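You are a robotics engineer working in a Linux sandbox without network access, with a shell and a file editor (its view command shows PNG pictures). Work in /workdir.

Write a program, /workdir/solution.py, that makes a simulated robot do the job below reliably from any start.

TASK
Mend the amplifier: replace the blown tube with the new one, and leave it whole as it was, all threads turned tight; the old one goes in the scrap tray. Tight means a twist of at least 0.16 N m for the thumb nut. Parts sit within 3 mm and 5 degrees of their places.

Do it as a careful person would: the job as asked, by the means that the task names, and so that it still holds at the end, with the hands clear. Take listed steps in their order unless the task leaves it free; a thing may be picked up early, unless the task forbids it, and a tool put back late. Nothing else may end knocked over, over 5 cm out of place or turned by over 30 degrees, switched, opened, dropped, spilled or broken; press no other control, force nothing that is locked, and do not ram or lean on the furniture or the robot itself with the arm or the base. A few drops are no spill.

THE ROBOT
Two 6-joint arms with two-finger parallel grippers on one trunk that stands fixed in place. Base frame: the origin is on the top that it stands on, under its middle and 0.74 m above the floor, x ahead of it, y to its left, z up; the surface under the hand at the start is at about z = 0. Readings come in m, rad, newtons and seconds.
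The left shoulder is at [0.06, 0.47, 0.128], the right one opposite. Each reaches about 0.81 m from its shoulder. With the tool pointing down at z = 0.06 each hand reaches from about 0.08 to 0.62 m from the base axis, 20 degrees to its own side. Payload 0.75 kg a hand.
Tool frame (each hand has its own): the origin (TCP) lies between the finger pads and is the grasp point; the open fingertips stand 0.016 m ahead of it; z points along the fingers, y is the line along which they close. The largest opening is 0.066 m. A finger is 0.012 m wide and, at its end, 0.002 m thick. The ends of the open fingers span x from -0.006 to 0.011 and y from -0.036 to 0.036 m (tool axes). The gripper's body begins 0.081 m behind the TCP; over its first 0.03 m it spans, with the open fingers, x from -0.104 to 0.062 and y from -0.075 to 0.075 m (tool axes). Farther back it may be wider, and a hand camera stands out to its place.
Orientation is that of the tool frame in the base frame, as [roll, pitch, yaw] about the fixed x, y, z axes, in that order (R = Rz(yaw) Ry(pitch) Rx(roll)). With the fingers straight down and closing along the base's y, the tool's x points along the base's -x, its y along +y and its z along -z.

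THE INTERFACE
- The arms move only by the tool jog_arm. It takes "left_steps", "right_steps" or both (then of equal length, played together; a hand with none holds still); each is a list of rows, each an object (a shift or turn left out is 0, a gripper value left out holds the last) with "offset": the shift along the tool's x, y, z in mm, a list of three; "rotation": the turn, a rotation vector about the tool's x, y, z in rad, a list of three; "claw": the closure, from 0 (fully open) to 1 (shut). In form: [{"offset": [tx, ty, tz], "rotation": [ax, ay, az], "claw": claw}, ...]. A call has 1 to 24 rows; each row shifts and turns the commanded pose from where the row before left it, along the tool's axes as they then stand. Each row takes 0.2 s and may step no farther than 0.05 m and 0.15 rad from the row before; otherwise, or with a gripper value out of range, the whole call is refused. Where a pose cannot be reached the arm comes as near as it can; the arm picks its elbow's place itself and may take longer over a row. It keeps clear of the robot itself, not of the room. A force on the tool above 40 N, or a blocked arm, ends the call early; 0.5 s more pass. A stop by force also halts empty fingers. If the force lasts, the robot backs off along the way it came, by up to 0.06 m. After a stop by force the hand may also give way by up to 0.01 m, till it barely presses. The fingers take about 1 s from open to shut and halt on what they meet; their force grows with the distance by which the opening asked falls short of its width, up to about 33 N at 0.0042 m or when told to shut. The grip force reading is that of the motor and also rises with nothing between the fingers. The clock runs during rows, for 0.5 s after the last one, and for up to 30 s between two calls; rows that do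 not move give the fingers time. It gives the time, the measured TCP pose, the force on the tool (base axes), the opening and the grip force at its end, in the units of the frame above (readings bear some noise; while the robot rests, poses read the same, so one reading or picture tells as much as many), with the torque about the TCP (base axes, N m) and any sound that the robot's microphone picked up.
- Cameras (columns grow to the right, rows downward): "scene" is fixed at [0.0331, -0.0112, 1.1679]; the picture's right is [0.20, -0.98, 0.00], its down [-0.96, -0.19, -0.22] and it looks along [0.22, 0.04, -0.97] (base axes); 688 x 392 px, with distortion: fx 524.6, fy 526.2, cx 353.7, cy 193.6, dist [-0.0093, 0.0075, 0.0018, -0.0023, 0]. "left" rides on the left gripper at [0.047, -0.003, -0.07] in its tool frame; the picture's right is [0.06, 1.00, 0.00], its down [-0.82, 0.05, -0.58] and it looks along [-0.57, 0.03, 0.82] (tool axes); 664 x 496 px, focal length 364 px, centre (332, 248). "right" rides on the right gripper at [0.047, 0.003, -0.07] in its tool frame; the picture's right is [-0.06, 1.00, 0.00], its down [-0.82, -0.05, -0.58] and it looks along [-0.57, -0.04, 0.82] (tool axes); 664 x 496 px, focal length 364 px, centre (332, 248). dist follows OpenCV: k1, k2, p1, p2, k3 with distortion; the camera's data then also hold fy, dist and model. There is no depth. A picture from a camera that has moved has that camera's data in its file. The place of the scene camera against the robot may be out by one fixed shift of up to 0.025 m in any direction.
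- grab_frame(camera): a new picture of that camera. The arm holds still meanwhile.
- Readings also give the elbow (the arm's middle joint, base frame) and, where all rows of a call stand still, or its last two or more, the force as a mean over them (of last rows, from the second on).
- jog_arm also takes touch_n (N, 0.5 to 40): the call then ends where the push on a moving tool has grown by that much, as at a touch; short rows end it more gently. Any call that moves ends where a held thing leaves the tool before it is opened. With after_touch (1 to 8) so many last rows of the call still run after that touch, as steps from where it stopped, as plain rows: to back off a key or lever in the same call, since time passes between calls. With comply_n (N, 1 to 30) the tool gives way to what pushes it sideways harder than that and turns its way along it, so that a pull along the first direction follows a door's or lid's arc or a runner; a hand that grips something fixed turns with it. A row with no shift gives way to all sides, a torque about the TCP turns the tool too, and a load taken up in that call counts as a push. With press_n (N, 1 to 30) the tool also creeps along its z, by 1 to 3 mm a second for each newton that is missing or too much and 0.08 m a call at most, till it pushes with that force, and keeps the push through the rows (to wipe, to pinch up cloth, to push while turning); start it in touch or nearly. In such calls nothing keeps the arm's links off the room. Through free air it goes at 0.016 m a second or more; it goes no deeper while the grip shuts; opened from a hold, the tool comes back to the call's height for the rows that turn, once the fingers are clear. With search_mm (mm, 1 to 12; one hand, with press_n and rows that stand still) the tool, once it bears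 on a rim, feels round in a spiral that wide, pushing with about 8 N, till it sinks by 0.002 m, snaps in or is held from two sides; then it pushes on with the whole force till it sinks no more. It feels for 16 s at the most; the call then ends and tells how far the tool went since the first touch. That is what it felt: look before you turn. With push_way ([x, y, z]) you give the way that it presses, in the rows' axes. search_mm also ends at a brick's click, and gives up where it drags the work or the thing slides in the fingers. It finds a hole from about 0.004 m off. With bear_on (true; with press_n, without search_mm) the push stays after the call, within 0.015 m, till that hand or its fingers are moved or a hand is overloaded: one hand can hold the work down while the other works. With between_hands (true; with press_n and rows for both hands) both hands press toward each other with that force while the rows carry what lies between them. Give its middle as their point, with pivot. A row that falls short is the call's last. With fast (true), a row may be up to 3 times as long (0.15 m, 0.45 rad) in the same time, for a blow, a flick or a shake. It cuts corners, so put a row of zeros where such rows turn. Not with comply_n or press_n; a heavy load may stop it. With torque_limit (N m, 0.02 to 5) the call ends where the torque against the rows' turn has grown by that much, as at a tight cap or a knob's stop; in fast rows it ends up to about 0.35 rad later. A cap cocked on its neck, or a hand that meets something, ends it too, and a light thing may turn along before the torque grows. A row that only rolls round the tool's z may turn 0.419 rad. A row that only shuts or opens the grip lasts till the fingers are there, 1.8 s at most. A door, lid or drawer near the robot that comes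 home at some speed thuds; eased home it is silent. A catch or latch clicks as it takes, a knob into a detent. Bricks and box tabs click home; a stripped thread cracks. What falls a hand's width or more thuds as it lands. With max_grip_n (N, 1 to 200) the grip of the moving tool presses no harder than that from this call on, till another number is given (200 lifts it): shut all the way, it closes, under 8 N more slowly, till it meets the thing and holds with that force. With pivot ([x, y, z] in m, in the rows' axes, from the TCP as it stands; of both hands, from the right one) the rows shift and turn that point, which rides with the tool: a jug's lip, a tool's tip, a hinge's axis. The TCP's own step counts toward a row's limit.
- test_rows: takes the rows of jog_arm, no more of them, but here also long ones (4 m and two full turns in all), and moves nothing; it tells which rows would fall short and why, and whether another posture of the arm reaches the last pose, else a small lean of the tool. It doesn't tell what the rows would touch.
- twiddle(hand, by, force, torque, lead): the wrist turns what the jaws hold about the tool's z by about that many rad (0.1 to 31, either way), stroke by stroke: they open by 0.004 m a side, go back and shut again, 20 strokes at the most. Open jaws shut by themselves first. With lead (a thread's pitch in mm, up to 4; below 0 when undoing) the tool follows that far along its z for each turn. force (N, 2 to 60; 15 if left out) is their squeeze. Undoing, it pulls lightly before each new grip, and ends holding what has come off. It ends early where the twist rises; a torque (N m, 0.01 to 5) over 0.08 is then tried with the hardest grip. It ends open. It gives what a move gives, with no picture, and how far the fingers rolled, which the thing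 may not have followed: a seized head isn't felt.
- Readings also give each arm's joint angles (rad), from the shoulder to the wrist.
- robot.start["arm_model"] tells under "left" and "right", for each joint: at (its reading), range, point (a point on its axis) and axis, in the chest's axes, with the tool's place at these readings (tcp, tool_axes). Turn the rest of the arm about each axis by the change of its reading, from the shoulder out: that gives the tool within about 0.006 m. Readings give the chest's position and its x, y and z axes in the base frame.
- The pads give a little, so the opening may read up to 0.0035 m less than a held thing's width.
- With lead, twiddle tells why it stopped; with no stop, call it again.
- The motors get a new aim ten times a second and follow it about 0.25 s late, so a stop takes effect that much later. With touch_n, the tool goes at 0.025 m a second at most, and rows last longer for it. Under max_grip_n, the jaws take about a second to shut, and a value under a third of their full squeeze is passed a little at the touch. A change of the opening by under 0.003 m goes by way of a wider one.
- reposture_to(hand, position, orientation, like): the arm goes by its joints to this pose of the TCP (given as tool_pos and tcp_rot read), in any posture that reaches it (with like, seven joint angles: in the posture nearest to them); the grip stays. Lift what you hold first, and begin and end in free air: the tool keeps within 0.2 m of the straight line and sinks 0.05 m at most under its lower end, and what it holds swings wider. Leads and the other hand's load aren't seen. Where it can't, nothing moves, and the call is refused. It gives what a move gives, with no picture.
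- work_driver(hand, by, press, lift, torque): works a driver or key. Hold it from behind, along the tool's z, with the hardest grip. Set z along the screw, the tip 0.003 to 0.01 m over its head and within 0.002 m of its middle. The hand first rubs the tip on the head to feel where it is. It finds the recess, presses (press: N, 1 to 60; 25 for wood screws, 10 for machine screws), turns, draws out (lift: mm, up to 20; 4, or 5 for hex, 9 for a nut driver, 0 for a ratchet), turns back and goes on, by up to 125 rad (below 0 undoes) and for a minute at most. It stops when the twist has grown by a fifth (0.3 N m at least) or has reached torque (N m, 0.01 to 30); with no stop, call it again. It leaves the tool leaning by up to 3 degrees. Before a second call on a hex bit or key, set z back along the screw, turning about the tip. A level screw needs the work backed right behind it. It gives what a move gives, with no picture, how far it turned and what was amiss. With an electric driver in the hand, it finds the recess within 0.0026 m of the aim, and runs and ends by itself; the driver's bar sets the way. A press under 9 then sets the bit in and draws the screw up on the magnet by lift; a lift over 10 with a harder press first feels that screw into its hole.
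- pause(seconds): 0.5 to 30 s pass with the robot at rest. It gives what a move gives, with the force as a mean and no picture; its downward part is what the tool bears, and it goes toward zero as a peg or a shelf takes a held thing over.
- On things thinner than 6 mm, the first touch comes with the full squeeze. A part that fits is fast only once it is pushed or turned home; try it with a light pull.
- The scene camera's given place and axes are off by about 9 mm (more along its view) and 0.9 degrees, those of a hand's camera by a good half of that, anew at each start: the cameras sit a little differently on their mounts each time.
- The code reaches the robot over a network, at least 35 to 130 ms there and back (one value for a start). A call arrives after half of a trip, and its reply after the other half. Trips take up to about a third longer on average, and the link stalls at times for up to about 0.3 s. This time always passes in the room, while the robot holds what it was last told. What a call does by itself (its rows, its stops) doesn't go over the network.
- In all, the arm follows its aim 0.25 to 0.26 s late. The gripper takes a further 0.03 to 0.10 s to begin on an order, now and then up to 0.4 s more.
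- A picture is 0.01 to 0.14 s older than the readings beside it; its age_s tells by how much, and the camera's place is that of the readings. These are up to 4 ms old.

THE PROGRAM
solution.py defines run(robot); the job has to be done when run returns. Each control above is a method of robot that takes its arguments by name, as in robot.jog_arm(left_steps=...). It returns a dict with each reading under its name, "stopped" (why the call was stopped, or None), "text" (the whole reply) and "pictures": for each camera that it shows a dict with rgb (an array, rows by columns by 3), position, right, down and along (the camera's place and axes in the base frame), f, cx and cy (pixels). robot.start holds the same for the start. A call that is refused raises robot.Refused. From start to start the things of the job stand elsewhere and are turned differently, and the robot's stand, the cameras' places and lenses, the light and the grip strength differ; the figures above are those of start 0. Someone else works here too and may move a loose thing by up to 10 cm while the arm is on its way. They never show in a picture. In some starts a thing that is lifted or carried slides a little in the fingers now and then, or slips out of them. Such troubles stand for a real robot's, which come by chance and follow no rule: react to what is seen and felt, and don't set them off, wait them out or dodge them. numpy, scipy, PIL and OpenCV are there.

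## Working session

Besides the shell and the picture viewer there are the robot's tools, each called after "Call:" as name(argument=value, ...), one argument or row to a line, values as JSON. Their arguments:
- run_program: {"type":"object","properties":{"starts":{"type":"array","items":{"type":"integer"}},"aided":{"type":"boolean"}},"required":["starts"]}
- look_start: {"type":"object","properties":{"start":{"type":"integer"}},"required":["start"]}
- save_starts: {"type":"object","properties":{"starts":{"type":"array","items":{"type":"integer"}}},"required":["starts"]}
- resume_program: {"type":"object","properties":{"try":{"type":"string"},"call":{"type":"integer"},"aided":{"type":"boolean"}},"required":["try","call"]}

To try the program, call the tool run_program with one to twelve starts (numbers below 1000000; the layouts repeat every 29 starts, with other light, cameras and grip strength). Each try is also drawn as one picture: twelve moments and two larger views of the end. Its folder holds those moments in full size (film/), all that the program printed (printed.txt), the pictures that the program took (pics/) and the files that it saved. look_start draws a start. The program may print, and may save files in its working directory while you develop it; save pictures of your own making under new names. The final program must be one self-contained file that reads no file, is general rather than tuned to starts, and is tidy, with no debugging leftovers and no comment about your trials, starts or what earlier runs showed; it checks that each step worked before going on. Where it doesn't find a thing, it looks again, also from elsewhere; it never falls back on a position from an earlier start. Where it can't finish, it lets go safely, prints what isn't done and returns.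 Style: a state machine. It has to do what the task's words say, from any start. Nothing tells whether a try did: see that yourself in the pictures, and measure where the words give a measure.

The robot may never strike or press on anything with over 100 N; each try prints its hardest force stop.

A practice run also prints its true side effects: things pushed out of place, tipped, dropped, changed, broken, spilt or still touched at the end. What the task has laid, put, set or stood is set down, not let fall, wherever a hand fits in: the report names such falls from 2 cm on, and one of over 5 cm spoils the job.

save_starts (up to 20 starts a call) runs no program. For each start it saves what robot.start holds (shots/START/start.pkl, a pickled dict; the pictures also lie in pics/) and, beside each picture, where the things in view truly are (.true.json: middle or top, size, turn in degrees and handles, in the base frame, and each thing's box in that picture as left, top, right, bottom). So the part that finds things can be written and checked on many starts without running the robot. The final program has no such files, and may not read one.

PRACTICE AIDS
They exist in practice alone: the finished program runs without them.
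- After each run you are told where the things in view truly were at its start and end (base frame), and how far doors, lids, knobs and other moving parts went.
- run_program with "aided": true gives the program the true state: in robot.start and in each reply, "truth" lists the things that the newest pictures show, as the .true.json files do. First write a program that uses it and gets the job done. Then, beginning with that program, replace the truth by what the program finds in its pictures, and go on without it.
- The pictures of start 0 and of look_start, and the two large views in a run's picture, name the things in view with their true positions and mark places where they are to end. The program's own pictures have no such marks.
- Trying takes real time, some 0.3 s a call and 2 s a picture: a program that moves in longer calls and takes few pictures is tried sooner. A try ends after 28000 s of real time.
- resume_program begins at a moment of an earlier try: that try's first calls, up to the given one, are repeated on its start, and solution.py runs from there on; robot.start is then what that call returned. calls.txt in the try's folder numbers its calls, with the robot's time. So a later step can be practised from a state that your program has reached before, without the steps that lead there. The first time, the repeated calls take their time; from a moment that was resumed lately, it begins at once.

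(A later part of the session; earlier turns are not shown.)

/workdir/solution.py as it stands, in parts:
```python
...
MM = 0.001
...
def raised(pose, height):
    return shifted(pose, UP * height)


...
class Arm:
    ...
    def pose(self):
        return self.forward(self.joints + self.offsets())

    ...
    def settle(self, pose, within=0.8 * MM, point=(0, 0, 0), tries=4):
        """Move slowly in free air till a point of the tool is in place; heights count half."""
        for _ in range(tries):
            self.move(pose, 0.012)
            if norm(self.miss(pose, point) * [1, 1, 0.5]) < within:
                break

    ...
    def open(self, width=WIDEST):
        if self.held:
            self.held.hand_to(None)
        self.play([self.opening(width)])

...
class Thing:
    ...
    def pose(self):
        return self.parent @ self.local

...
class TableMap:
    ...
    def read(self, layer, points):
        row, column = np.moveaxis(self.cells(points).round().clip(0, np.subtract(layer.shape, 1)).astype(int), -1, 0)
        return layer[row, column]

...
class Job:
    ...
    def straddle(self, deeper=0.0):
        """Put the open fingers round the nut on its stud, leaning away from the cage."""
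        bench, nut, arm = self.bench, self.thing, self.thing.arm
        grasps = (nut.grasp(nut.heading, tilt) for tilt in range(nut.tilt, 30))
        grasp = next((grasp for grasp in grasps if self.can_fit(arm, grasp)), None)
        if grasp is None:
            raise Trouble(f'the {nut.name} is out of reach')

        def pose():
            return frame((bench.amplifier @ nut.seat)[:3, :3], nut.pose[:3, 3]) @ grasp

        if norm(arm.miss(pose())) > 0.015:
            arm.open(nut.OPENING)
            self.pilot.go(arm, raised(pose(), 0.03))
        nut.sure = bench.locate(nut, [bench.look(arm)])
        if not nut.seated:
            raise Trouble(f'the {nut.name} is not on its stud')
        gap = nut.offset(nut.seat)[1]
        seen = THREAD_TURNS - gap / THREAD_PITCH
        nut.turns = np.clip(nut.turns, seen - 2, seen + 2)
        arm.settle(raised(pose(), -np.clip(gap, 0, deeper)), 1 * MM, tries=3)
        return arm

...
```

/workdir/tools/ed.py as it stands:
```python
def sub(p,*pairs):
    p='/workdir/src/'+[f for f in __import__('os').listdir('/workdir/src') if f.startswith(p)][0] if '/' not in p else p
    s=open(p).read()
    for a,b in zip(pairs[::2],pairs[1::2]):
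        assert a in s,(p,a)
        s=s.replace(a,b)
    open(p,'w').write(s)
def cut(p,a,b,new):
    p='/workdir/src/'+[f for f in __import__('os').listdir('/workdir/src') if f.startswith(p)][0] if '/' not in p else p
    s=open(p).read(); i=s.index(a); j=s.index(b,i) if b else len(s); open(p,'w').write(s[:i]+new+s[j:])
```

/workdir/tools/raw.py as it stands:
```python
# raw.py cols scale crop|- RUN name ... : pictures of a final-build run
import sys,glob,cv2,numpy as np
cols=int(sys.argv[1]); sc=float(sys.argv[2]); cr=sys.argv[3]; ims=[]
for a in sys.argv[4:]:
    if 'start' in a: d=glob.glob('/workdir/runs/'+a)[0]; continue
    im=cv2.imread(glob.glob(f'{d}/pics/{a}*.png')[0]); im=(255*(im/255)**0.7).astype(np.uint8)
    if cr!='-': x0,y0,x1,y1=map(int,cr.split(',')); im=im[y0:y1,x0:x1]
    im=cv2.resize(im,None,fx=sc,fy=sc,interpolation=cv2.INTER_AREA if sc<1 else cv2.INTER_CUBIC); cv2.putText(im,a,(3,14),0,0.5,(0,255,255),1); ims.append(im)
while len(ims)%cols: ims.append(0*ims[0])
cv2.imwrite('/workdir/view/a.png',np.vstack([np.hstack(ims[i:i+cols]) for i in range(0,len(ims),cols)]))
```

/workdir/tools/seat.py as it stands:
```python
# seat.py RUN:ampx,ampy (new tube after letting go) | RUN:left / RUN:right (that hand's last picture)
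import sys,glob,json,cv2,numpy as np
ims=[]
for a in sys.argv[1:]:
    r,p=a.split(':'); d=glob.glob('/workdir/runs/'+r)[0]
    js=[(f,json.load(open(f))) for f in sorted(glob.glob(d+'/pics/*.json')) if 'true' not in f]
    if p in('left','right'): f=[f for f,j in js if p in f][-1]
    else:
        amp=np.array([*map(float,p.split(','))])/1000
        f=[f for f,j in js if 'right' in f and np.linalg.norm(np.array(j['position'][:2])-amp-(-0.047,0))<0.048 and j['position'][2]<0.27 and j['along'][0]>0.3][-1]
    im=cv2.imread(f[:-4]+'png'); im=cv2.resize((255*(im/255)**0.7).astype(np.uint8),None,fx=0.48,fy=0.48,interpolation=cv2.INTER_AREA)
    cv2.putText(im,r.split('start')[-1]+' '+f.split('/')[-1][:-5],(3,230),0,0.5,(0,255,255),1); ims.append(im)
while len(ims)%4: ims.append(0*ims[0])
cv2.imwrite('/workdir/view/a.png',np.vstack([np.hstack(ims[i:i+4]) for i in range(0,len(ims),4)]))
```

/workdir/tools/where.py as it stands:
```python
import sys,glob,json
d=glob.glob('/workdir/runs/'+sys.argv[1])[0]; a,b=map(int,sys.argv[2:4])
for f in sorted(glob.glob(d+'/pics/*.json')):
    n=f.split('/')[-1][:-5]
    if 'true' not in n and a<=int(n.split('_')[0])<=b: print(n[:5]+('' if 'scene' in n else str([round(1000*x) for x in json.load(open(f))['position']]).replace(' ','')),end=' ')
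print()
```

```bash
cd /workdir && python3 tools/where.py 038_start2026 410 700
```

```text
444_r[244,-276,169] 448_l[265,110,160] 456_l[267,110,159] 458_l[243,118,162] 464_l[245,117,150] 471_l[247,115,142] 474_s 476_l[246,118,166] 480_l[245,123,142] 487_l[245,121,134] 492_l[246,128,134] 497_l[246,127,134] 502_l[245,125,128] 508_l[246,128,134] 514_l[246,129,133] 517_l[246,129,134] 523_l[246,129,127] 527_l[243,128,133] 533_l[244,128,126] 539_l[247,127,132] 545_l[248,125,128] 552_l[246,129,135] 557_l[246,130,133] 562_l[245,130,133] 569_l[246,130,123] 573_l[246,130,123] 583_l[245,117,140] 592_l[246,115,136] 629_l[248,113,165] 
```

```bash
cd /workdir && python3 tools/raw.py 6 0.9 215,100,450,340 038_start2026 464_l 471_l 476_l 480_l 487_l 492_l 502_l 523_l 545_l 569_l 573_l 583_l 2>&1 | tail -3
```

```text
(no output)
```

View /workdir/view/a.png

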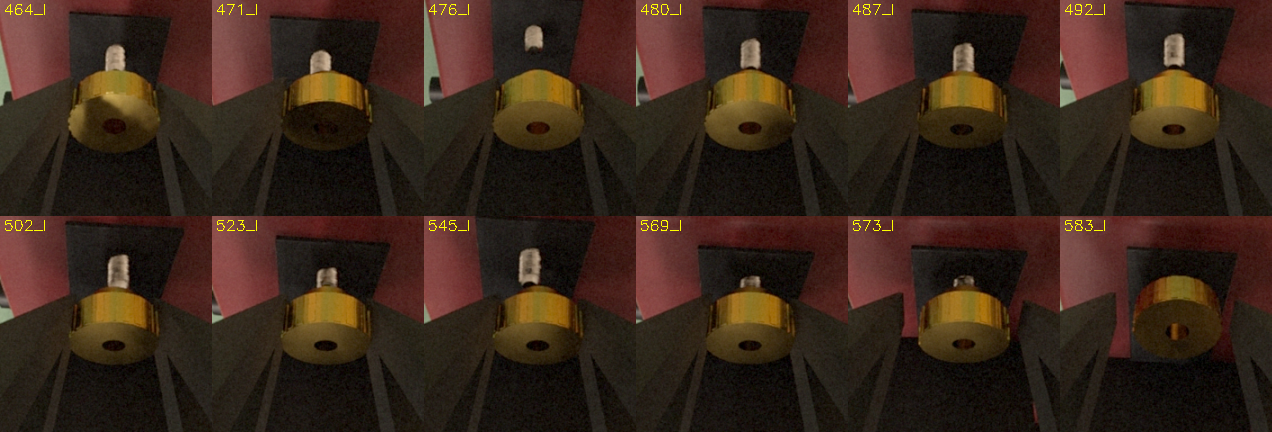

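```bash
cd /workdir && python3 - <<'E' 2>&1 | tail
exec(open('tools/ed.py').read())
sub('80',"arm.settle(raised(pose(), -np.clip(gap, 0, deeper)), 1 * MM, tries=3)","arm.settle(raised(pose(), -np.clip(gap, 0, deeper)), 1 * MM, tries=7)")
E
tools/build final && cp solution.py old/final_v12.py && cp -r src old/src_v12 && diff old/final_v11.py solution.py
```

```text
2101c2101
<         arm.settle(raised(pose(), -np.clip(gap, 0, deeper)), 1 * MM, tries=3)
---
>         arm.settle(raised(pose(), -np.clip(gap, 0, deeper)), 1 * MM, tries=7)
```

Call:
run_program(
  starts=[2037,2038,2039,2040,2041,2042,2043,2044,2045,2046,2047,2048],
)

```text
start 2037: the program ran to its end; ended at 878 s after 479 calls; force stops 0; side effects: none; picture: runs/040_start2037/film.png
truly, at the start (base frame, m): tube cage middle [0.247, -0.13, 0.123], turned -90.0 degrees; new tube middle [0.299, 0.203, 0.043], turned -5.0 degrees; thumb nut middle [0.247, -0.004, 0.068], turned -90.0 degrees; thumb nut middle [0.247, -0.256, 0.068], turned -90.0 degrees; scrap tray inside top [0.342, 0.105, 0.004], turned -90.0 degrees; tube amplifier middle [0.281, -0.13, 0.062], turned -90.0 degrees; tuner washer middle [0.288, 0.455, 0.016], turned 90.0 degrees; tuner washer middle [0.288, 0.495, 0.016], turned 90.0 degrees; tuner nut middle [0.326, 0.455, 0.012], turned 90.0 degrees; tuner nut middle [0.326, 0.495, 0.012], turned 90.0 degrees; peg board middle [0.307, 0.515, 0.01], turned -90.0 degrees; bass neck middle [0.417, 0.516, 0.016], turned -90.0 degrees; amplifier leaflet middle [0.536, -0.081, 0.133], turned -87.0 degrees; bass tuner middle [0.315, 0.637, 0.027], turned -90.0 degrees; bass neck leaflet middle [0.591, 0.51, 0.133], turned -90.0 degrees; bass tuner middle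 [0.315, 0.691, 0.027], turned -90.0 degrees
truly, at the end (base frame, m): tube cage middle [0.247, -0.129, 0.123], turned -90.0 degrees; thumb nut middle [0.247, -0.004, 0.067], turned -103.0 degrees; thumb nut middle [0.247, -0.256, 0.067], turned -98.0 degrees; blown tube middle [0.338, 0.127, 0.02], turned -101.0 degrees; scrap tray inside top [0.342, 0.105, 0.004], turned -90.0 degrees; tuner washer middle [0.288, 0.455, 0.016], turned 90.0 degrees; tuner washer middle [0.288, 0.495, 0.016], turned 90.0 degrees; tuner nut middle [0.326, 0.455, 0.012], turned 90.0 degrees; tuner nut middle [0.326, 0.495, 0.012], turned 90.0 degrees; peg board middle [0.307, 0.515, 0.01], turned -90.0 degrees; bass neck middle [0.417, 0.516, 0.016], turned -90.0 degrees; gold pole piece middle [0.249, -0.716, 0.017], turned 90.0 degrees; silver pole piece middle [0.285, -0.716, 0.017], turned 90.0 degrees; pole holder middle [0.267, -0.78, 0.007], turned -90.0 degrees; tube amplifier middle [0.281, -0.13, 0.062], turned -90.0 degrees; bass neck leaflet middle [0.591, 0.51, 0.133], turned -90.0 degrees
The amplifier is mended and the blown tube is in the scrap tray.

start 2038: the program ran to its end; ended at 871 s after 463 calls; force stops 0; side effects: none; picture: runs/040_start2038/film.png
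truly, at the start (base frame, m): tube cage middle [0.247, -0.08, 0.123], turned -90.0 degrees; rectifier tube middle [0.247, -0.136, 0.102], turned -90.0 degrees; new tube middle [0.178, 0.004, 0.039], turned -54.0 degrees; thumb nut middle [0.247, 0.046, 0.068], turned -90.0 degrees; blown tube middle [0.247, -0.08, 0.102], turned -90.0 degrees; scrap tray inside top [0.342, 0.155, 0.004], turned -90.0 degrees; tube amplifier middle [0.281, -0.08, 0.062], turned -90.0 degrees; tuner washer middle [0.288, 0.505, 0.016], turned 90.0 degrees; tuner nut middle [0.326, 0.505, 0.012], turned 90.0 degrees; tuner washer middle [0.288, 0.545, 0.016], turned 90.0 degrees; tuner nut middle [0.326, 0.545, 0.012], turned 90.0 degrees; amplifier leaflet middle [0.531, -0.137, 0.133], turned -83.0 degrees; peg board middle [0.307, 0.565, 0.01], turned -90.0 degrees; bass neck middle [0.417, 0.566, 0.016], turned -90.0 degrees; bass neck leaflet middle [0.59, 0.56, 0.133], turned -90.0 degrees; bass tuner middle [0.315, 0.687, 0.027], turned -90.0 degrees
truly, at the end (base frame, m): tube cage middle [0.247, -0.079, 0.123], turned -90.0 degrees; rectifier tube middle [0.247, -0.136, 0.102], turned -90.0 degrees; new tube middle [0.247, -0.08, 0.102], turned -89.0 degrees; thumb nut middle [0.247, 0.046, 0.067], turned -108.0 degrees; blown tube middle [0.331, 0.148, 0.02], turned -75.0 degrees; scrap tray inside top [0.342, 0.155, 0.004], turned -90.0 degrees; gold pole piece middle [0.249, -0.666, 0.017], turned 90.0 degrees; silver pole piece middle [0.285, -0.666, 0.017], turned 90.0 degrees; bass neck middle [0.417, 0.566, 0.016], turned -90.0 degrees; pole holder middle [0.267, -0.73, 0.007], turned -90.0 degrees; cream bobbin middle [0.372, -0.74, 0.007], turned -90.0 degrees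; bass neck leaflet middle [0.59, 0.56, 0.133], turned -90.0 degrees; scrap tray middle [0.342, 0.155, 0.016], turned -90.0 degrees; black bobbin middle [0.432, -0.74, 0.007], turned -90.0 degrees
The amplifier is mended and the blown tube is in the scrap tray.

start 2039: the program ran to its end; ended at 933 s after 505 calls; force stops 0; side effects: none; picture: runs/040_start2039/film.png
truly, at the start (base frame, m): tube cage middle [0.147, -0.08, 0.123], turned -90.0 degrees; rectifier tube middle [0.147, -0.136, 0.102], turned -90.0 degrees; new tube middle [0.137, 0.238, 0.043], turned -156.0 degrees; thumb nut middle [0.147, 0.046, 0.068], turned -90.0 degrees; thumb nut middle [0.147, -0.206, 0.068], turned -90.0 degrees; blown tube middle [0.147, -0.08, 0.102], turned -90.0 degrees; scrap tray inside top [0.242, 0.155, 0.004], turned -90.0 degrees; tube amplifier middle [0.181, -0.08, 0.062], turned -90.0 degrees; amplifier leaflet middle [0.443, -0.205, 0.133], turned -101.0 degrees; bass neck leaflet middle [0.49, 0.56, 0.133], turned -90.0 degrees; tuner nut middle [0.226, 0.505, 0.012], turned 90.0 degrees; tuner nut middle [0.226, 0.545, 0.012], turned 90.0 degrees; tuner washer middle [0.188, 0.505, 0.016], turned 90.0 degrees; bass neck middle [0.317, 0.566, 0.016], turned -90.0 degrees; tuner washer middle [0.188, 0.545, 0.016], turned 90.0 degrees; peg board middle [0.207, 0.565, 0.01], turned -90.0 degrees
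truly, at the end (base frame, m): tube cage middle [0.147, -0.08, 0.123], turned -90.0 degrees; rectifier tube middle [0.147, -0.136, 0.102], turned -90.0 degrees; new tube middle [0.147, -0.08, 0.102], turned -92.0 degrees; thumb nut middle [0.147, 0.046, 0.067], turned -127.0 degrees; thumb nut middle [0.147, -0.206, 0.067], turned -96.0 degrees; blown tube middle [0.25, 0.158, 0.02], turned -75.0 degrees; scrap tray inside top [0.242, 0.155, 0.004], turned -90.0 degrees; tuner washer middle [0.188, 0.505, 0.016], turned 90.0 degrees; tuner nut middle [0.226, 0.505, 0.012], turned 90.0 degrees; tuner washer middle [0.188, 0.545, 0.016], turned 90.0 degrees; tuner nut middle [0.226, 0.545, 0.012], turned 90.0 degrees; peg board middle [0.207, 0.565, 0.01], turned -90.0 degrees; bass neck middle [0.317, 0.566, 0.016], turned -90.0 degrees; silver pole piece middle [0.185, -0.666, 0.017], turned 90.0 degrees; gold pole piece middle [0.149, -0.666, 0.017], turned 90.0 degrees; bass neck leaflet middle [0.49, 0.56, 0.133], turned -90.0 degrees
The amplifier is mended and the blown tube is in the scrap tray.

start 2040: the program ran to its end; ended at 900 s after 477 calls; force stops 0; side effects: none; picture: runs/040_start2040/film.png
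truly, at the start (base frame, m): tube cage middle [0.147, -0.08, 0.123], turned -90.0 degrees; rectifier tube middle [0.147, -0.136, 0.102], turned -90.0 degrees; new tube middle [0.021, 0.188, 0.043], turned 137.0 degrees; thumb nut middle [0.147, 0.046, 0.068], turned -90.0 degrees; thumb nut middle [0.147, -0.206, 0.068], turned -90.0 degrees; blown tube middle [0.147, -0.08, 0.102], turned -90.0 degrees; scrap tray inside top [0.242, 0.155, 0.004], turned -90.0 degrees; amplifier leaflet middle [0.465, -0.176, 0.133], turned -87.0 degrees; bass neck leaflet middle [0.49, 0.56, 0.133], turned -90.0 degrees; tube amplifier middle [0.181, -0.08, 0.062], turned -90.0 degrees; bass neck middle [0.317, 0.566, 0.016], turned -90.0 degrees; peg board middle [0.207, 0.565, 0.01], turned -90.0 degrees; bass tuner middle [0.215, 0.687, 0.027], turned -90.0 degrees; bass tuner middle [0.215, 0.741, 0.027], turned -90.0 degrees
truly, at the end (base frame, m): tube cage middle [0.148, -0.079, 0.123], turned -90.0 degrees; rectifier tube middle [0.147, -0.136, 0.102], turned -90.0 degrees; new tube middle [0.147, -0.08, 0.102], turned -92.0 degrees; thumb nut middle [0.147, 0.046, 0.067], turned -105.0 degrees; thumb nut middle [0.147, -0.206, 0.067], turned -110.0 degrees; blown tube middle [0.231, 0.147, 0.02], turned -70.0 degrees; scrap tray inside top [0.242, 0.155, 0.004], turned -90.0 degrees; peg board middle [0.207, 0.565, 0.01], turned -90.0 degrees; bass neck middle [0.317, 0.566, 0.016], turned -90.0 degrees; silver pole piece middle [0.185, -0.666, 0.017], turned 90.0 degrees; bass neck leaflet middle [0.49, 0.56, 0.133], turned -90.0 degrees; bass tuner middle [0.215, 0.687, 0.027], turned -90.0 degrees; pole holder middle [0.167, -0.73, 0.007], turned -90.0 degrees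; cream bobbin middle [0.272, -0.74, 0.007], turned -90.0 degrees; bass tuner middle [0.215, 0.741, 0.027], turned -90.0 degrees; black bobbin middle [0.332, -0.74, 0.007], turned -90.0 degrees
The amplifier is mended and the blown tube is in the scrap tray.

start 2041: the program ran to its end; ended at 933 s after 494 calls; force stops 0; side effects: none; picture: runs/040_start2041/film.png
truly, at the start (base frame, m): tube cage middle [0.297, -0.23, 0.123], turned -90.0 degrees; new tube middle [0.082, -0.095, 0.043], turned 48.0 degrees; thumb nut middle [0.297, -0.104, 0.068], turned -90.0 degrees; thumb nut middle [0.297, -0.356, 0.068], turned -90.0 degrees; scrap tray inside top [0.392, 0.005, 0.004], turned -90.0 degrees; tuner washer middle [0.338, 0.395, 0.016], turned 90.0 degrees; bass tuner middle [0.365, 0.537, 0.027], turned -90.0 degrees; peg board middle [0.357, 0.415, 0.01], turned -90.0 degrees; tuner nut middle [0.376, 0.395, 0.012], turned 90.0 degrees; tuner washer middle [0.338, 0.355, 0.016], turned 90.0 degrees; bass tuner middle [0.365, 0.591, 0.027], turned -90.0 degrees; tuner nut middle [0.376, 0.355, 0.012], turned 90.0 degrees; bass neck middle [0.467, 0.416, 0.016], turned -90.0 degrees; amplifier leaflet middle [0.585, -0.328, 0.133], turned -88.0 degrees; tube amplifier middle [0.331, -0.23, 0.062], turned -90.0 degrees; bass tuner middle [0.365, 0.645, 0.027], turned -90.0 degrees
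truly, at the end (base frame, m): tube cage middle [0.298, -0.229, 0.123], turned -90.0 degrees; rectifier tube middle [0.297, -0.286, 0.102], turned -90.0 degrees; new tube middle [0.297, -0.23, 0.102], turned -90.0 degrees; thumb nut middle [0.297, -0.104, 0.067], turned -92.0 degrees; thumb nut middle [0.297, -0.356, 0.067], turned -97.0 degrees; blown tube middle [0.384, 0.006, 0.02], turned -87.0 degrees; scrap tray inside top [0.392, 0.005, 0.004], turned -90.0 degrees; tuner washer middle [0.338, 0.395, 0.016], turned 90.0 degrees; bass tuner middle [0.365, 0.537, 0.027], turned -90.0 degrees; tuner washer middle [0.338, 0.355, 0.016], turned 90.0 degrees; peg board middle [0.357, 0.415, 0.01], turned -90.0 degrees; tuner nut middle [0.376, 0.395, 0.012], turned 90.0 degrees; tuner nut middle [0.376, 0.355, 0.012], turned 90.0 degrees; tube amplifier middle [0.33, -0.23, 0.062], turned -90.0 degrees; bass neck middle [0.467, 0.416, 0.016], turned -90.0 degrees; amplifier leaflet middle [0.585, -0.328, 0.133], turned -88.0 degrees
The amplifier is mended and the blown tube is in the scrap tray.

start 2042: the program ran to its end; ended at 907 s after 480 calls; force stops 0; side effects: none; picture: runs/040_start2042/film.png
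truly, at the start (base frame, m): tube cage middle [0.197, -0.13, 0.123], turned -90.0 degrees; rectifier tube middle [0.197, -0.186, 0.102], turned -90.0 degrees; new tube middle [0.01, 0.151, 0.043], turned 141.0 degrees; thumb nut middle [0.197, -0.004, 0.068], turned -90.0 degrees; thumb nut middle [0.197, -0.256, 0.068], turned -90.0 degrees; blown tube middle [0.197, -0.13, 0.102], turned -90.0 degrees; scrap tray inside top [0.292, 0.105, 0.004], turned -90.0 degrees; amplifier leaflet middle [0.477, -0.255, 0.133], turned -86.0 degrees; tuner nut middle [0.276, 0.455, 0.012], turned 90.0 degrees; tuner nut middle [0.276, 0.495, 0.012], turned 90.0 degrees; tuner washer middle [0.238, 0.455, 0.016], turned 90.0 degrees; tuner washer middle [0.238, 0.495, 0.016], turned 90.0 degrees; bass neck middle [0.367, 0.516, 0.016], turned -90.0 degrees; peg board middle [0.257, 0.515, 0.01], turned -90.0 degrees; tube amplifier middle [0.231, -0.13, 0.062], turned -90.0 degrees; bass neck leaflet middle [0.541, 0.51, 0.133], turned -90.0 degrees
truly, at the end (base frame, m): tube cage middle [0.198, -0.13, 0.123], turned -90.0 degrees; rectifier tube middle [0.197, -0.186, 0.102], turned -90.0 degrees; new tube middle [0.197, -0.13, 0.102], turned -89.0 degrees; thumb nut middle [0.197, -0.004, 0.067], turned -113.0 degrees; thumb nut middle [0.197, -0.256, 0.067], turned -116.0 degrees; blown tube middle [0.3, 0.094, 0.019], turned -88.0 degrees; scrap tray inside top [0.292, 0.105, 0.004], turned -90.0 degrees; tuner washer middle [0.238, 0.455, 0.016], turned 90.0 degrees; tuner washer middle [0.238, 0.495, 0.016], turned 90.0 degrees; tuner nut middle [0.276, 0.455, 0.012], turned 90.0 degrees; tuner nut middle [0.276, 0.495, 0.012], turned 90.0 degrees; peg board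 middle [0.257, 0.515, 0.01], turned -90.0 degrees; bass neck middle [0.367, 0.516, 0.016], turned -90.0 degrees; bass tuner middle [0.265, 0.637, 0.027], turned -90.0 degrees; silver pole piece middle [0.235, -0.716, 0.017], turned 90.0 degrees; gold pole piece middle [0.199, -0.716, 0.017], turned 90.0 degrees
The amplifier is mended and the blown tube is in the scrap tray.

start 2043: the program ran to its end; ended at 1144 s after 603 calls; force stops 0; side effects: none; picture: runs/040_start2043/film.png
truly, at the start (base frame, m): tube cage middle [0.147, -0.18, 0.123], turned -90.0 degrees; rectifier tube middle [0.147, -0.236, 0.102], turned -90.0 degrees; new tube middle [0.119, 0.187, 0.043], turned -25.0 degrees; thumb nut middle [0.147, -0.054, 0.068], turned -90.0 degrees; thumb nut middle [0.147, -0.306, 0.068], turned -90.0 degrees; blown tube middle [0.147, -0.18, 0.102], turned -90.0 degrees; scrap tray inside top [0.242, 0.055, 0.004], turned -90.0 degrees; bass neck leaflet middle [0.491, 0.46, 0.133], turned -90.0 degrees; bass neck middle [0.317, 0.466, 0.016], turned -90.0 degrees; tuner nut middle [0.226, 0.445, 0.012], turned 90.0 degrees; tuner nut middle [0.226, 0.405, 0.012], turned 90.0 degrees; tuner washer middle [0.188, 0.445, 0.016], turned 90.0 degrees; peg board middle [0.207, 0.465, 0.01], turned -90.0 degrees; tuner washer middle [0.188, 0.405, 0.016], turned 90.0 degrees; bass tuner middle [0.215, 0.587, 0.027], turned -90.0 degrees; tube amplifier middle [0.181, -0.18, 0.062], turned -90.0 degrees
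truly, at the end (base frame, m): tube cage middle [0.148, -0.179, 0.123], turned -90.0 degrees; rectifier tube middle [0.147, -0.236, 0.102], turned -90.0 degrees; new tube middle [0.147, -0.18, 0.102], turned -89.0 degrees; thumb nut middle [0.147, -0.054, 0.067], turned -98.0 degrees; thumb nut middle [0.147, -0.306, 0.067], turned -111.0 degrees; blown tube middle [0.237, 0.058, 0.02], turned -84.0 degrees; scrap tray inside top [0.242, 0.055, 0.004], turned -90.0 degrees; tuner washer middle [0.188, 0.445, 0.016], turned 90.0 degrees; tuner nut middle [0.226, 0.445, 0.012], turned 90.0 degrees; tuner washer middle [0.188, 0.405, 0.016], turned 90.0 degrees; peg board middle [0.207, 0.465, 0.01], turned -90.0 degrees; tuner nut middle [0.226, 0.405, 0.012], turned 90.0 degrees; bass neck middle [0.317, 0.466, 0.016], turned -90.0 degrees; bass tuner middle [0.215, 0.587, 0.027], turned -90.0 degrees; bass tuner middle [0.215, 0.641, 0.027], turned -90.0 degrees; bass neck leaflet middle [0.491, 0.46, 0.133], turned -90.0 degrees
Trouble in the step find: the new tube is nowhere to be seen.
The amplifier is mended and the blown tube is in the scrap tray.

start 2044: the program ran to its end; ended at 834 s after 442 calls; force stops 0; side effects: none; picture: runs/040_start2044/film.png
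truly, at the start (base frame, m): tube cage middle [0.247, -0.08, 0.123], turned -90.0 degrees; rectifier tube middle [0.247, -0.136, 0.102], turned -90.0 degrees; new tube middle [0.137, -0.112, 0.043], turned 132.0 degrees; thumb nut middle [0.247, 0.046, 0.068], turned -90.0 degrees; thumb nut middle [0.247, -0.206, 0.068], turned -90.0 degrees; blown tube middle [0.247, -0.08, 0.102], turned -90.0 degrees; scrap tray inside top [0.342, 0.155, 0.004], turned -90.0 degrees; tuner washer middle [0.288, 0.505, 0.016], turned 90.0 degrees; tuner nut middle [0.326, 0.505, 0.012], turned 90.0 degrees; tuner washer middle [0.288, 0.545, 0.016], turned 90.0 degrees; tuner nut middle [0.326, 0.545, 0.012], turned 90.0 degrees; peg board middle [0.307, 0.565, 0.01], turned -90.0 degrees; amplifier leaflet middle [0.553, -0.249, 0.133], turned -91.0 degrees; tube amplifier middle [0.281, -0.08, 0.062], turned -90.0 degrees; bass neck middle [0.417, 0.566, 0.016], turned -90.0 degrees; bass tuner middle [0.315, 0.687, 0.027], turned -90.0 degrees
truly, at the end (base frame, m): tube cage middle [0.247, -0.079, 0.123], turned -90.0 degrees; rectifier tube middle [0.247, -0.136, 0.102], turned -90.0 degrees; new tube middle [0.247, -0.08, 0.102], turned -89.0 degrees; thumb nut middle [0.247, 0.046, 0.067], turned -109.0 degrees; thumb nut middle [0.247, -0.206, 0.067], turned -108.0 degrees; blown tube middle [0.347, 0.148, 0.019], turned -73.0 degrees; scrap tray inside top [0.342, 0.155, 0.004], turned -90.0 degrees; tuner washer middle [0.288, 0.505, 0.016], turned 90.0 degrees; tuner washer middle [0.288, 0.545, 0.016], turned 90.0 degrees; tuner nut middle [0.326, 0.505, 0.012], turned 90.0 degrees; peg board middle [0.307, 0.565, 0.01], turned -90.0 degrees; gold pole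 piece middle [0.249, -0.666, 0.017], turned 90.0 degrees; silver pole piece middle [0.285, -0.666, 0.017], turned 90.0 degrees; bass neck middle [0.417, 0.566, 0.016], turned -90.0 degrees; pole holder middle [0.267, -0.73, 0.007], turned -90.0 degrees; bass tuner middle [0.315, 0.741, 0.027], turned -90.0 degrees
The amplifier is mended and the blown tube is in the scrap tray.

start 2045: the program ran to its end; ended at 893 s after 469 calls; force stops 0; side effects: none; picture: runs/040_start2045/film.png
truly, at the start (base frame, m): tube cage middle [0.247, -0.08, 0.123], turned -90.0 degrees; new tube middle [0.136, 0.22, 0.043], turned -58.0 degrees; thumb nut middle [0.247, 0.046, 0.068], turned -90.0 degrees; thumb nut middle [0.247, -0.206, 0.068], turned -90.0 degrees; scrap tray inside top [0.342, 0.155, 0.004], turned -90.0 degrees; tube amplifier middle [0.281, -0.08, 0.062], turned -90.0 degrees; tube rest middle [0.197, 0.145, 0.01], turned -90.0 degrees; scrap tray middle [0.342, 0.155, 0.016], turned -90.0 degrees; amplifier leaflet middle [0.541, -0.191, 0.133], turned -83.0 degrees
truly, at the end (base frame, m): tube cage middle [0.247, -0.079, 0.123], turned -90.0 degrees; thumb nut middle [0.247, 0.046, 0.067], turned -111.0 degrees; thumb nut middle [0.247, -0.206, 0.067], turned -111.0 degrees; blown tube middle [0.322, 0.156, 0.02], turned -73.0 degrees; scrap tray inside top [0.342, 0.155, 0.004], turned -90.0 degrees; tuner washer middle [0.288, 0.505, 0.016], turned 90.0 degrees; tuner washer middle [0.288, 0.545, 0.016], turned 90.0 degrees; tuner nut middle [0.326, 0.505, 0.012], turned 90.0 degrees; tuner nut middle [0.326, 0.545, 0.012], turned 90.0 degrees; peg board middle [0.307, 0.565, 0.01], turned -90.0 degrees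; gold pole piece middle [0.249, -0.666, 0.017], turned 90.0 degrees; silver pole piece middle [0.285, -0.666, 0.017], turned 90.0 degrees; bass neck middle [0.417, 0.566, 0.016], turned -90.0 degrees; pole holder middle [0.267, -0.73, 0.007], turned -90.0 degrees; cream bobbin middle [0.372, -0.74, 0.007], turned -90.0 degrees; tube rest middle [0.197, 0.145, 0.01], turned -90.0 degrees
The amplifier is mended and the blown tube is in the scrap tray.

start 2046: the program ran to its end; ended at 880 s after 483 calls; force stops 0; side effects: none; picture: runs/040_start2046/film.png
truly, at the start (base frame, m): tube cage middle [0.197, -0.18, 0.123], turned -90.0 degrees; rectifier tube middle [0.197, -0.236, 0.102], turned -90.0 degrees; new tube middle [0.132, 0.146, 0.043], turned 164.0 degrees; thumb nut middle [0.197, -0.054, 0.068], turned -90.0 degrees; blown tube middle [0.197, -0.18, 0.102], turned -90.0 degrees; scrap tray inside top [0.292, 0.055, 0.004], turned -90.0 degrees; tuner nut middle [0.276, 0.445, 0.012], turned 90.0 degrees; tuner washer middle [0.238, 0.445, 0.016], turned 90.0 degrees; bass neck middle [0.367, 0.466, 0.016], turned -90.0 degrees; tuner nut middle [0.276, 0.405, 0.012], turned 90.0 degrees; tuner washer middle [0.238, 0.405, 0.016], turned 90.0 degrees; peg board middle [0.257, 0.465, 0.01], turned -90.0 degrees; bass neck leaflet middle [0.541, 0.46, 0.133], turned -90.0 degrees; bass tuner middle [0.265, 0.587, 0.027], turned -90.0 degrees; tube amplifier middle [0.231, -0.18, 0.062], turned -90.0 degrees; bass tuner middle [0.265, 0.641, 0.027], turned -90.0 degrees
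truly, at the end (base frame, m): tube cage middle [0.198, -0.179, 0.123], turned -90.0 degrees; rectifier tube middle [0.197, -0.236, 0.102], turned -90.0 degrees; new tube middle [0.197, -0.18, 0.102], turned -91.0 degrees; thumb nut middle [0.197, -0.054, 0.067], turned -104.0 degrees; thumb nut middle [0.197, -0.306, 0.067], turned -112.0 degrees; blown tube middle [0.293, 0.048, 0.02], turned -90.0 degrees; scrap tray inside top [0.292, 0.055, 0.004], turned -90.0 degrees; tuner washer middle [0.238, 0.445, 0.016], turned 90.0 degrees; tuner washer middle [0.238, 0.405, 0.016], turned 90.0 degrees; tuner nut middle [0.276, 0.445, 0.012], turned 90.0 degrees; peg board middle [0.257, 0.465, 0.01], turned -90.0 degrees; tuner nut middle [0.276, 0.405, 0.012], turned 90.0 degrees; bass neck middle [0.367, 0.466, 0.016], turned -90.0 degrees; bass neck leaflet middle [0.541, 0.46, 0.133], turned -90.0 degrees; tube amplifier middle [0.231, -0.18, 0.062], turned -90.0 degrees; amplifier leaflet middle [0.511, -0.302, 0.133], turned -84.0 degrees
The amplifier is mended and the blown tube is in the scrap tray.

start 2047: the program ran to its end; ended at 913 s after 494 calls; force stops 0; side effects: none; picture: runs/040_start2047/film.png
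truly, at the start (base frame, m): tube cage middle [0.147, -0.08, 0.123], turned -90.0 degrees; rectifier tube middle [0.147, -0.136, 0.102], turned -90.0 degrees; new tube middle [0.197, 0.253, 0.043], turned -21.0 degrees; thumb nut middle [0.147, 0.046, 0.068], turned -90.0 degrees; thumb nut middle [0.147, -0.206, 0.068], turned -90.0 degrees; blown tube middle [0.147, -0.08, 0.102], turned -90.0 degrees; scrap tray inside top [0.242, 0.155, 0.004], turned -90.0 degrees; bass neck leaflet middle [0.49, 0.56, 0.133], turned -90.0 degrees; tube amplifier middle [0.181, -0.08, 0.062], turned -90.0 degrees; amplifier leaflet middle [0.466, -0.028, 0.133], turned -88.0 degrees; bass neck middle [0.317, 0.566, 0.016], turned -90.0 degrees; peg board middle [0.207, 0.565, 0.01], turned -90.0 degrees; bass tuner middle [0.215, 0.687, 0.027], turned -90.0 degrees; bass tuner middle [0.215, 0.741, 0.027], turned -90.0 degrees
truly, at the end (base frame, m): tube cage middle [0.147, -0.081, 0.123], turned -90.0 degrees; rectifier tube middle [0.147, -0.136, 0.102], turned -90.0 degrees; new tube middle [0.147, -0.08, 0.102], turned -89.0 degrees; thumb nut middle [0.147, 0.046, 0.067], turned -109.0 degrees; thumb nut middle [0.147, -0.206, 0.067], turned 174.0 degrees; blown tube middle [0.24, 0.148, 0.02], turned -74.0 degrees; scrap tray inside top [0.242, 0.155, 0.004], turned -90.0 degrees; bass neck middle [0.317, 0.566, 0.016], turned -90.0 degrees; silver pole piece middle [0.185, -0.666, 0.017], turned 90.0 degrees; gold pole piece middle [0.149, -0.666, 0.017], turned 90.0 degrees; bass neck leaflet middle [0.49, 0.56, 0.133], turned -90.0 degrees; pole holder middle [0.167, -0.73, 0.007], turned -90.0 degrees; cream bobbin middle [0.272, -0.74, 0.007], turned -90.0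 degrees; black bobbin middle [0.332, -0.74, 0.007], turned -90.0 degrees; scrap tray middle [0.242, 0.155, 0.016], turned -90.0 degrees; tube rest middle [0.097, 0.145, 0.01], turned -90.0 degrees
The amplifier is mended and the blown tube is in the scrap tray.

start 2048: the program ran to its end; ended at 981 s after 533 calls; force stops 0; side effects: none; picture: runs/040_start2048/film.png
truly, at the start (base frame, m): tube cage middle [0.147, -0.08, 0.123], turned -90.0 degrees; new tube middle [0.096, 0.257, 0.015], turned 176.0 degrees; thumb nut middle [0.147, 0.046, 0.068], turned -90.0 degrees; thumb nut middle [0.147, -0.206, 0.068], turned -90.0 degrees; scrap tray inside top [0.242, 0.155, 0.004], turned -90.0 degrees; amplifier leaflet middle [0.442, -0.183, 0.133], turned -87.0 degrees; bass neck leaflet middle [0.491, 0.56, 0.133], turned -90.0 degrees; tube amplifier middle [0.181, -0.08, 0.062], turned -90.0 degrees; tuner nut middle [0.226, 0.505, 0.012], turned 90.0 degrees; tuner washer middle [0.188, 0.505, 0.016], turned 90.0 degrees; tuner nut middle [0.226, 0.545, 0.012], turned 90.0 degrees; bass neck middle [0.317, 0.566, 0.016], turned -90.0 degrees; tuner washer middle [0.188, 0.545, 0.016], turned 90.0 degrees; peg board middle [0.207, 0.565, 0.01], turned -90.0 degrees; bass tuner middle [0.215, 0.687, 0.027], turned -90.0 degrees; bass tuner middle [0.215, 0.741, 0.027], turned -90.0 degrees
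truly, at the end (base frame, m): tube cage middle [0.147, -0.079, 0.123], turned -90.0 degrees; rectifier tube middle [0.147, -0.136, 0.102], turned -90.0 degrees; thumb nut middle [0.147, 0.046, 0.067], turned -113.0 degrees; thumb nut middle [0.147, -0.206, 0.067], turned 175.0 degrees; blown tube middle [0.225, 0.153, 0.02], turned -75.0 degrees; scrap tray inside top [0.242, 0.155, 0.004], turned -90.0 degrees; tuner washer middle [0.188, 0.505, 0.016], turned 90.0 degrees; tuner nut middle [0.226, 0.505, 0.012], turned 90.0 degrees; tuner washer middle [0.188, 0.545, 0.016], turned 90.0 degrees; tuner nut middle [0.226, 0.545, 0.012], turned 90.0 degrees; peg board middle [0.207, 0.565, 0.01], turned -90.0 degrees; bass neck middle [0.317, 0.566, 0.016], turned -90.0 degrees; silver pole piece middle [0.185, -0.666, 0.017], turned 90.0 degrees; bass neck leaflet middle [0.491, 0.56, 0.133], turned -90.0 degrees; bass tuner middle [0.215, 0.687, 0.027], turned -90.0 degrees; bass tuner middle [0.215, 0.741, 0.027], turned -90.0 degrees
The amplifier is mended and the blown tube is in the scrap tray.
```

```bash
cd /workdir; python3 tools/where.py 040_start2043 195 400; python3 tools/seat.py 040_start2037:247,-130 040_start2045:247,-80 040_start2048:147,-80 040_start2038:right 2>&1 | tail -3; cat tools/lib.py
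```

```text
198_l[264,193,232] 199_r[142,77,97] 217_s 219_l[146,306,172] 221_l[211,140,172] 224_s 226_l[146,306,172] 228_l[211,140,172] 230_l[296,126,295] 232_l[329,144,295] 235_l[137,127,296] 237_l[168,146,296] 239_l[185,73,198] 241_l[32,-19,199] 243_l[206,-40,176] 245_l[285,69,296] 248_l[186,224,300] 250_l[178,204,294] 253_l[130,285,296] 255_l[274,498,197] 258_l[169,456,231] 261_l[180,507,290] 265_r[121,-257,360] 267_r[84,-239,298] 269_r[177,-191,300] 272_l[295,241,292] 277_l[342,201,297] 281_l[294,400,294] 284_r[186,-414,357] 286_r[244,-158,240] 289_r[167,-178,300] 293_r[148,-175,299] 295_r[246,-153,244] 297_r[191,-220,298] 300_r[134,-285,299] 304_r[147,-333,298] 306_r[248,-312,240] 310_s 313_l[276,496,195] 316_l[167,455,228] 318_s 320_l[295,512,292] 322_l[286,572,291] 324_l[172,396,293] 326_l[187,415,290] 328_l[224,395,293] 330_l[161,303,292] 334_l[292,402,296] 336_l[294,243,296] 338_l[248,238,296] 340_l[213,227,205] 343_l[16,197,200] 345_l[101,88,198] 347_l[102,88,200] 349_l[37,259,205] 353_l[101,150,197] 361_l[99,150,161] 362_s 365_l[112,-117,220] 368_l[111,-112,202] 376_l[112,-109,254] 380_r[101,-115,252] 388_r[104,-119,217] 392_r[100,-180,244] 397_r[97,-180,212] 
import glob,pickle,sys
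exec(''.join(open(f).read() for f in sorted(glob.glob('/workdir/src/*.py'))))
np.set_printoptions(precision=1,suppress=True,linewidth=200)
class Fake:
    def __init__(s,start): s.start=start
def load(d): return pickle.load(open(d+'/log.pkl','rb'))
import os,json
import io,zlib
GRID=TableMap().grid
_P={}
def PTS(n,t):
    if n not in _P: _P[n]=filling(t.solids)
    return _P[n]
class Run:
    def __init__(s,g):
        s.d=glob.glob(f'/workdir/runs/{g}')[0] if '/' not in g else g; s.log=load(s.d); s.__dict__.update(pickle.load(open(s.d+'/dev.pkl','rb'))); s.name=s.d.split('/')[-1]
    def bench(s,blob):
        u=pickle.Unpickler(io.BytesIO(zlib.decompress(blob))); u.persistent_load=lambda n:s if n=='robot' else globals().get(n.replace('OLD_','').replace('NEW_','')); o=u.load()
        b=o[3].bench if isinstance(o,tuple) else o
        for a in b.arms: a.foot=FOOT.moved(frame(None,a.shoulder*[1,1,0]))
        for t in b.things: t.points=PTS(t.name,t)
        return o
    def picture(s,no):
        m=s.views[no]; p=dict(s.log[m['log']][2]['pictures'][m['side']]); p['rgb']=cv2.imdecode(p['rgb'],1); return p
    def view(s,no):
        m=s.views[no]; v=View(s.picture(no)); v.pose,v.exact,v.no=m['pose'],m['exact'],no; v.hidden=np.frombuffer(zlib.decompress(m['hid']),np.uint8).reshape(v.hidden.shape).copy(); return v
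    def grab_frame(s,camera): return dict(pictures={camera:s.picture(s.next)})
    def case(s,call,kinds=('locate','gauge'),k=0):
        c=[c for c in s.cases if c[0]==call and c[1] in kinds][k]; return s.open(c)
    def open(s,c):
        b=s.bench(c[5]); s.next=c[3][-1]; return b,next((t for t in b.things if t.name==c[2]),None),[s.view(n) for n in c[3]]
    def truth(s,no,b,th):
        """(centre in amp frame, entry)"""
        amp=None
        for n,kw,o in s.log[:s.views[no]['log']+1]:
            t=o.get('truth') or []; t=t['things'] if isinstance(t,dict) else t
            for x in t:
                if x['name']=='tube amplifier': amp=np.r_[np.subtract(x['centre'][:2],(.034,0)),0]
        n={'cage':'tube cage'}.get(th.name,th.name.replace('left ','').replace('right ',''))
        m=[(x['centre']-amp,x) for x in t if x['name']==n and amp is not None]
        return min(m,key=lambda e:norm(e[0]-apply(inv(b.amplifier),th.centre)) if th.local is not None else 0) if m else (None,None)
def overlay(v,solids,pose,others=(),im=None):
    if im is None: im=np.ascontiguousarray((255*(v.image[...,::-1].clip(0,255)/255)**0.7).astype(np.uint8))
    camera=inv(pose)@v.pose; P,N,C=v.outline(camera,solids,placed(others,inv(pose)))
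    if len(P):
        px=v.pixels(apply(inv(camera),P)); off,ok=v.find_edges(px,unit((N@camera[:3,:3])[:,:2]),C,3)
        for u,g in zip(px,ok&(abs(off)<1.5)): cv2.circle(im,tuple(np.round(u).astype(int)),1,(255,255,0) if g else (255,0,255),-1)
    return cv2.copyMakeBorder(im,0,496-im.shape[0],0,0,cv2.BORDER_CONSTANT)[:,:664]
def save(ims,cols,sc=1,name='a'):
    ims=[cv2.resize(i,None,fx=sc,fy=sc,interpolation=cv2.INTER_AREA if sc<1 else cv2.INTER_CUBIC) for i in ims]
    while len(ims)%cols: ims.append(ims[0]*0)
    cv2.imwrite(f'/workdir/view/{name}.png',np.vstack([np.hstack(ims[i:i+cols]) for i in range(0,len(ims),cols)]))
def crop(v,c,M,mid,r,n=300):
    u=v.pixels(apply(inv(c),mid)); k=n/2/(r*v.focal/norm(apply(inv(c),mid)))
    im=cv2.warpAffine((255*(v.image[...,::-1].clip(0,255)/255)**0.7).astype(np.uint8),np.array([[k,0,n/2-u[0]*k],[0,k,n/2-u[1]*k]]),(n,n),flags=cv2.INTER_CUBIC)
    P,N,C=v.outline(c,M)
    if len(P):
        px=v.pixels(apply(inv(c),P)); off,ok=v.find_edges(px,unit((N@c[:3,:3])[:,:2]),C,3)
        for q,g in zip(px,ok&(abs(off)<1.5)): cv2.circle(im,tuple(np.round((q-u)*k+n/2).astype(int)),1,(255,255,0) if g else (255,0,255),-1)
    return im

def ps(T): l,h=split(T,-UP); return '%s t%.0f h%.0f'%((T[:3,3]/MM).round().astype(int).tolist(),norm(l)/DEG,h/DEG)
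def why(arm,pose,without=None,width=None,load=None,B=None):
    b=B or job.bench; S=b.solids(without); f,body=hand_points(round((width or arm.width)/MM)); o=[]
    for n,P in (('fing',apply(pose,f)),('body',apply(pose,body)),('load',apply(pose@load.local,load.points) if load else None),('fore',np.linspace(*arm.links(arm.inverse(pose))[1:],6))):
        if P is not None:
            d,k=min((x.distance(P).min(),k) for k,x in enumerate(S)); o.append('%s z%.0f leaf%.0f %.0f@%s'%(n,P[:,2].min()/MM,np.maximum(b.table.read(b.table.leaflet_room(),P),P[:,2]-.27).min()/MM,d/MM,(S[k].middle/MM).round()))
    print(ps(pose),'q',np.round(arm.inverse(pose),2).tolist(),*o,sep=' | ')

def tmap(b):
    t=b.table; m=np.zeros((*t.bare.shape,3),np.uint8); m[t.ever_bare]=(0,70,0); m[t.bare]=(0,170,0); m[t.leaflet_room()<1e-4]=(255,255,255); m[t.cover(b.solids())]+=np.uint8((0,0,150))
    return m[::-1,::-1]
```

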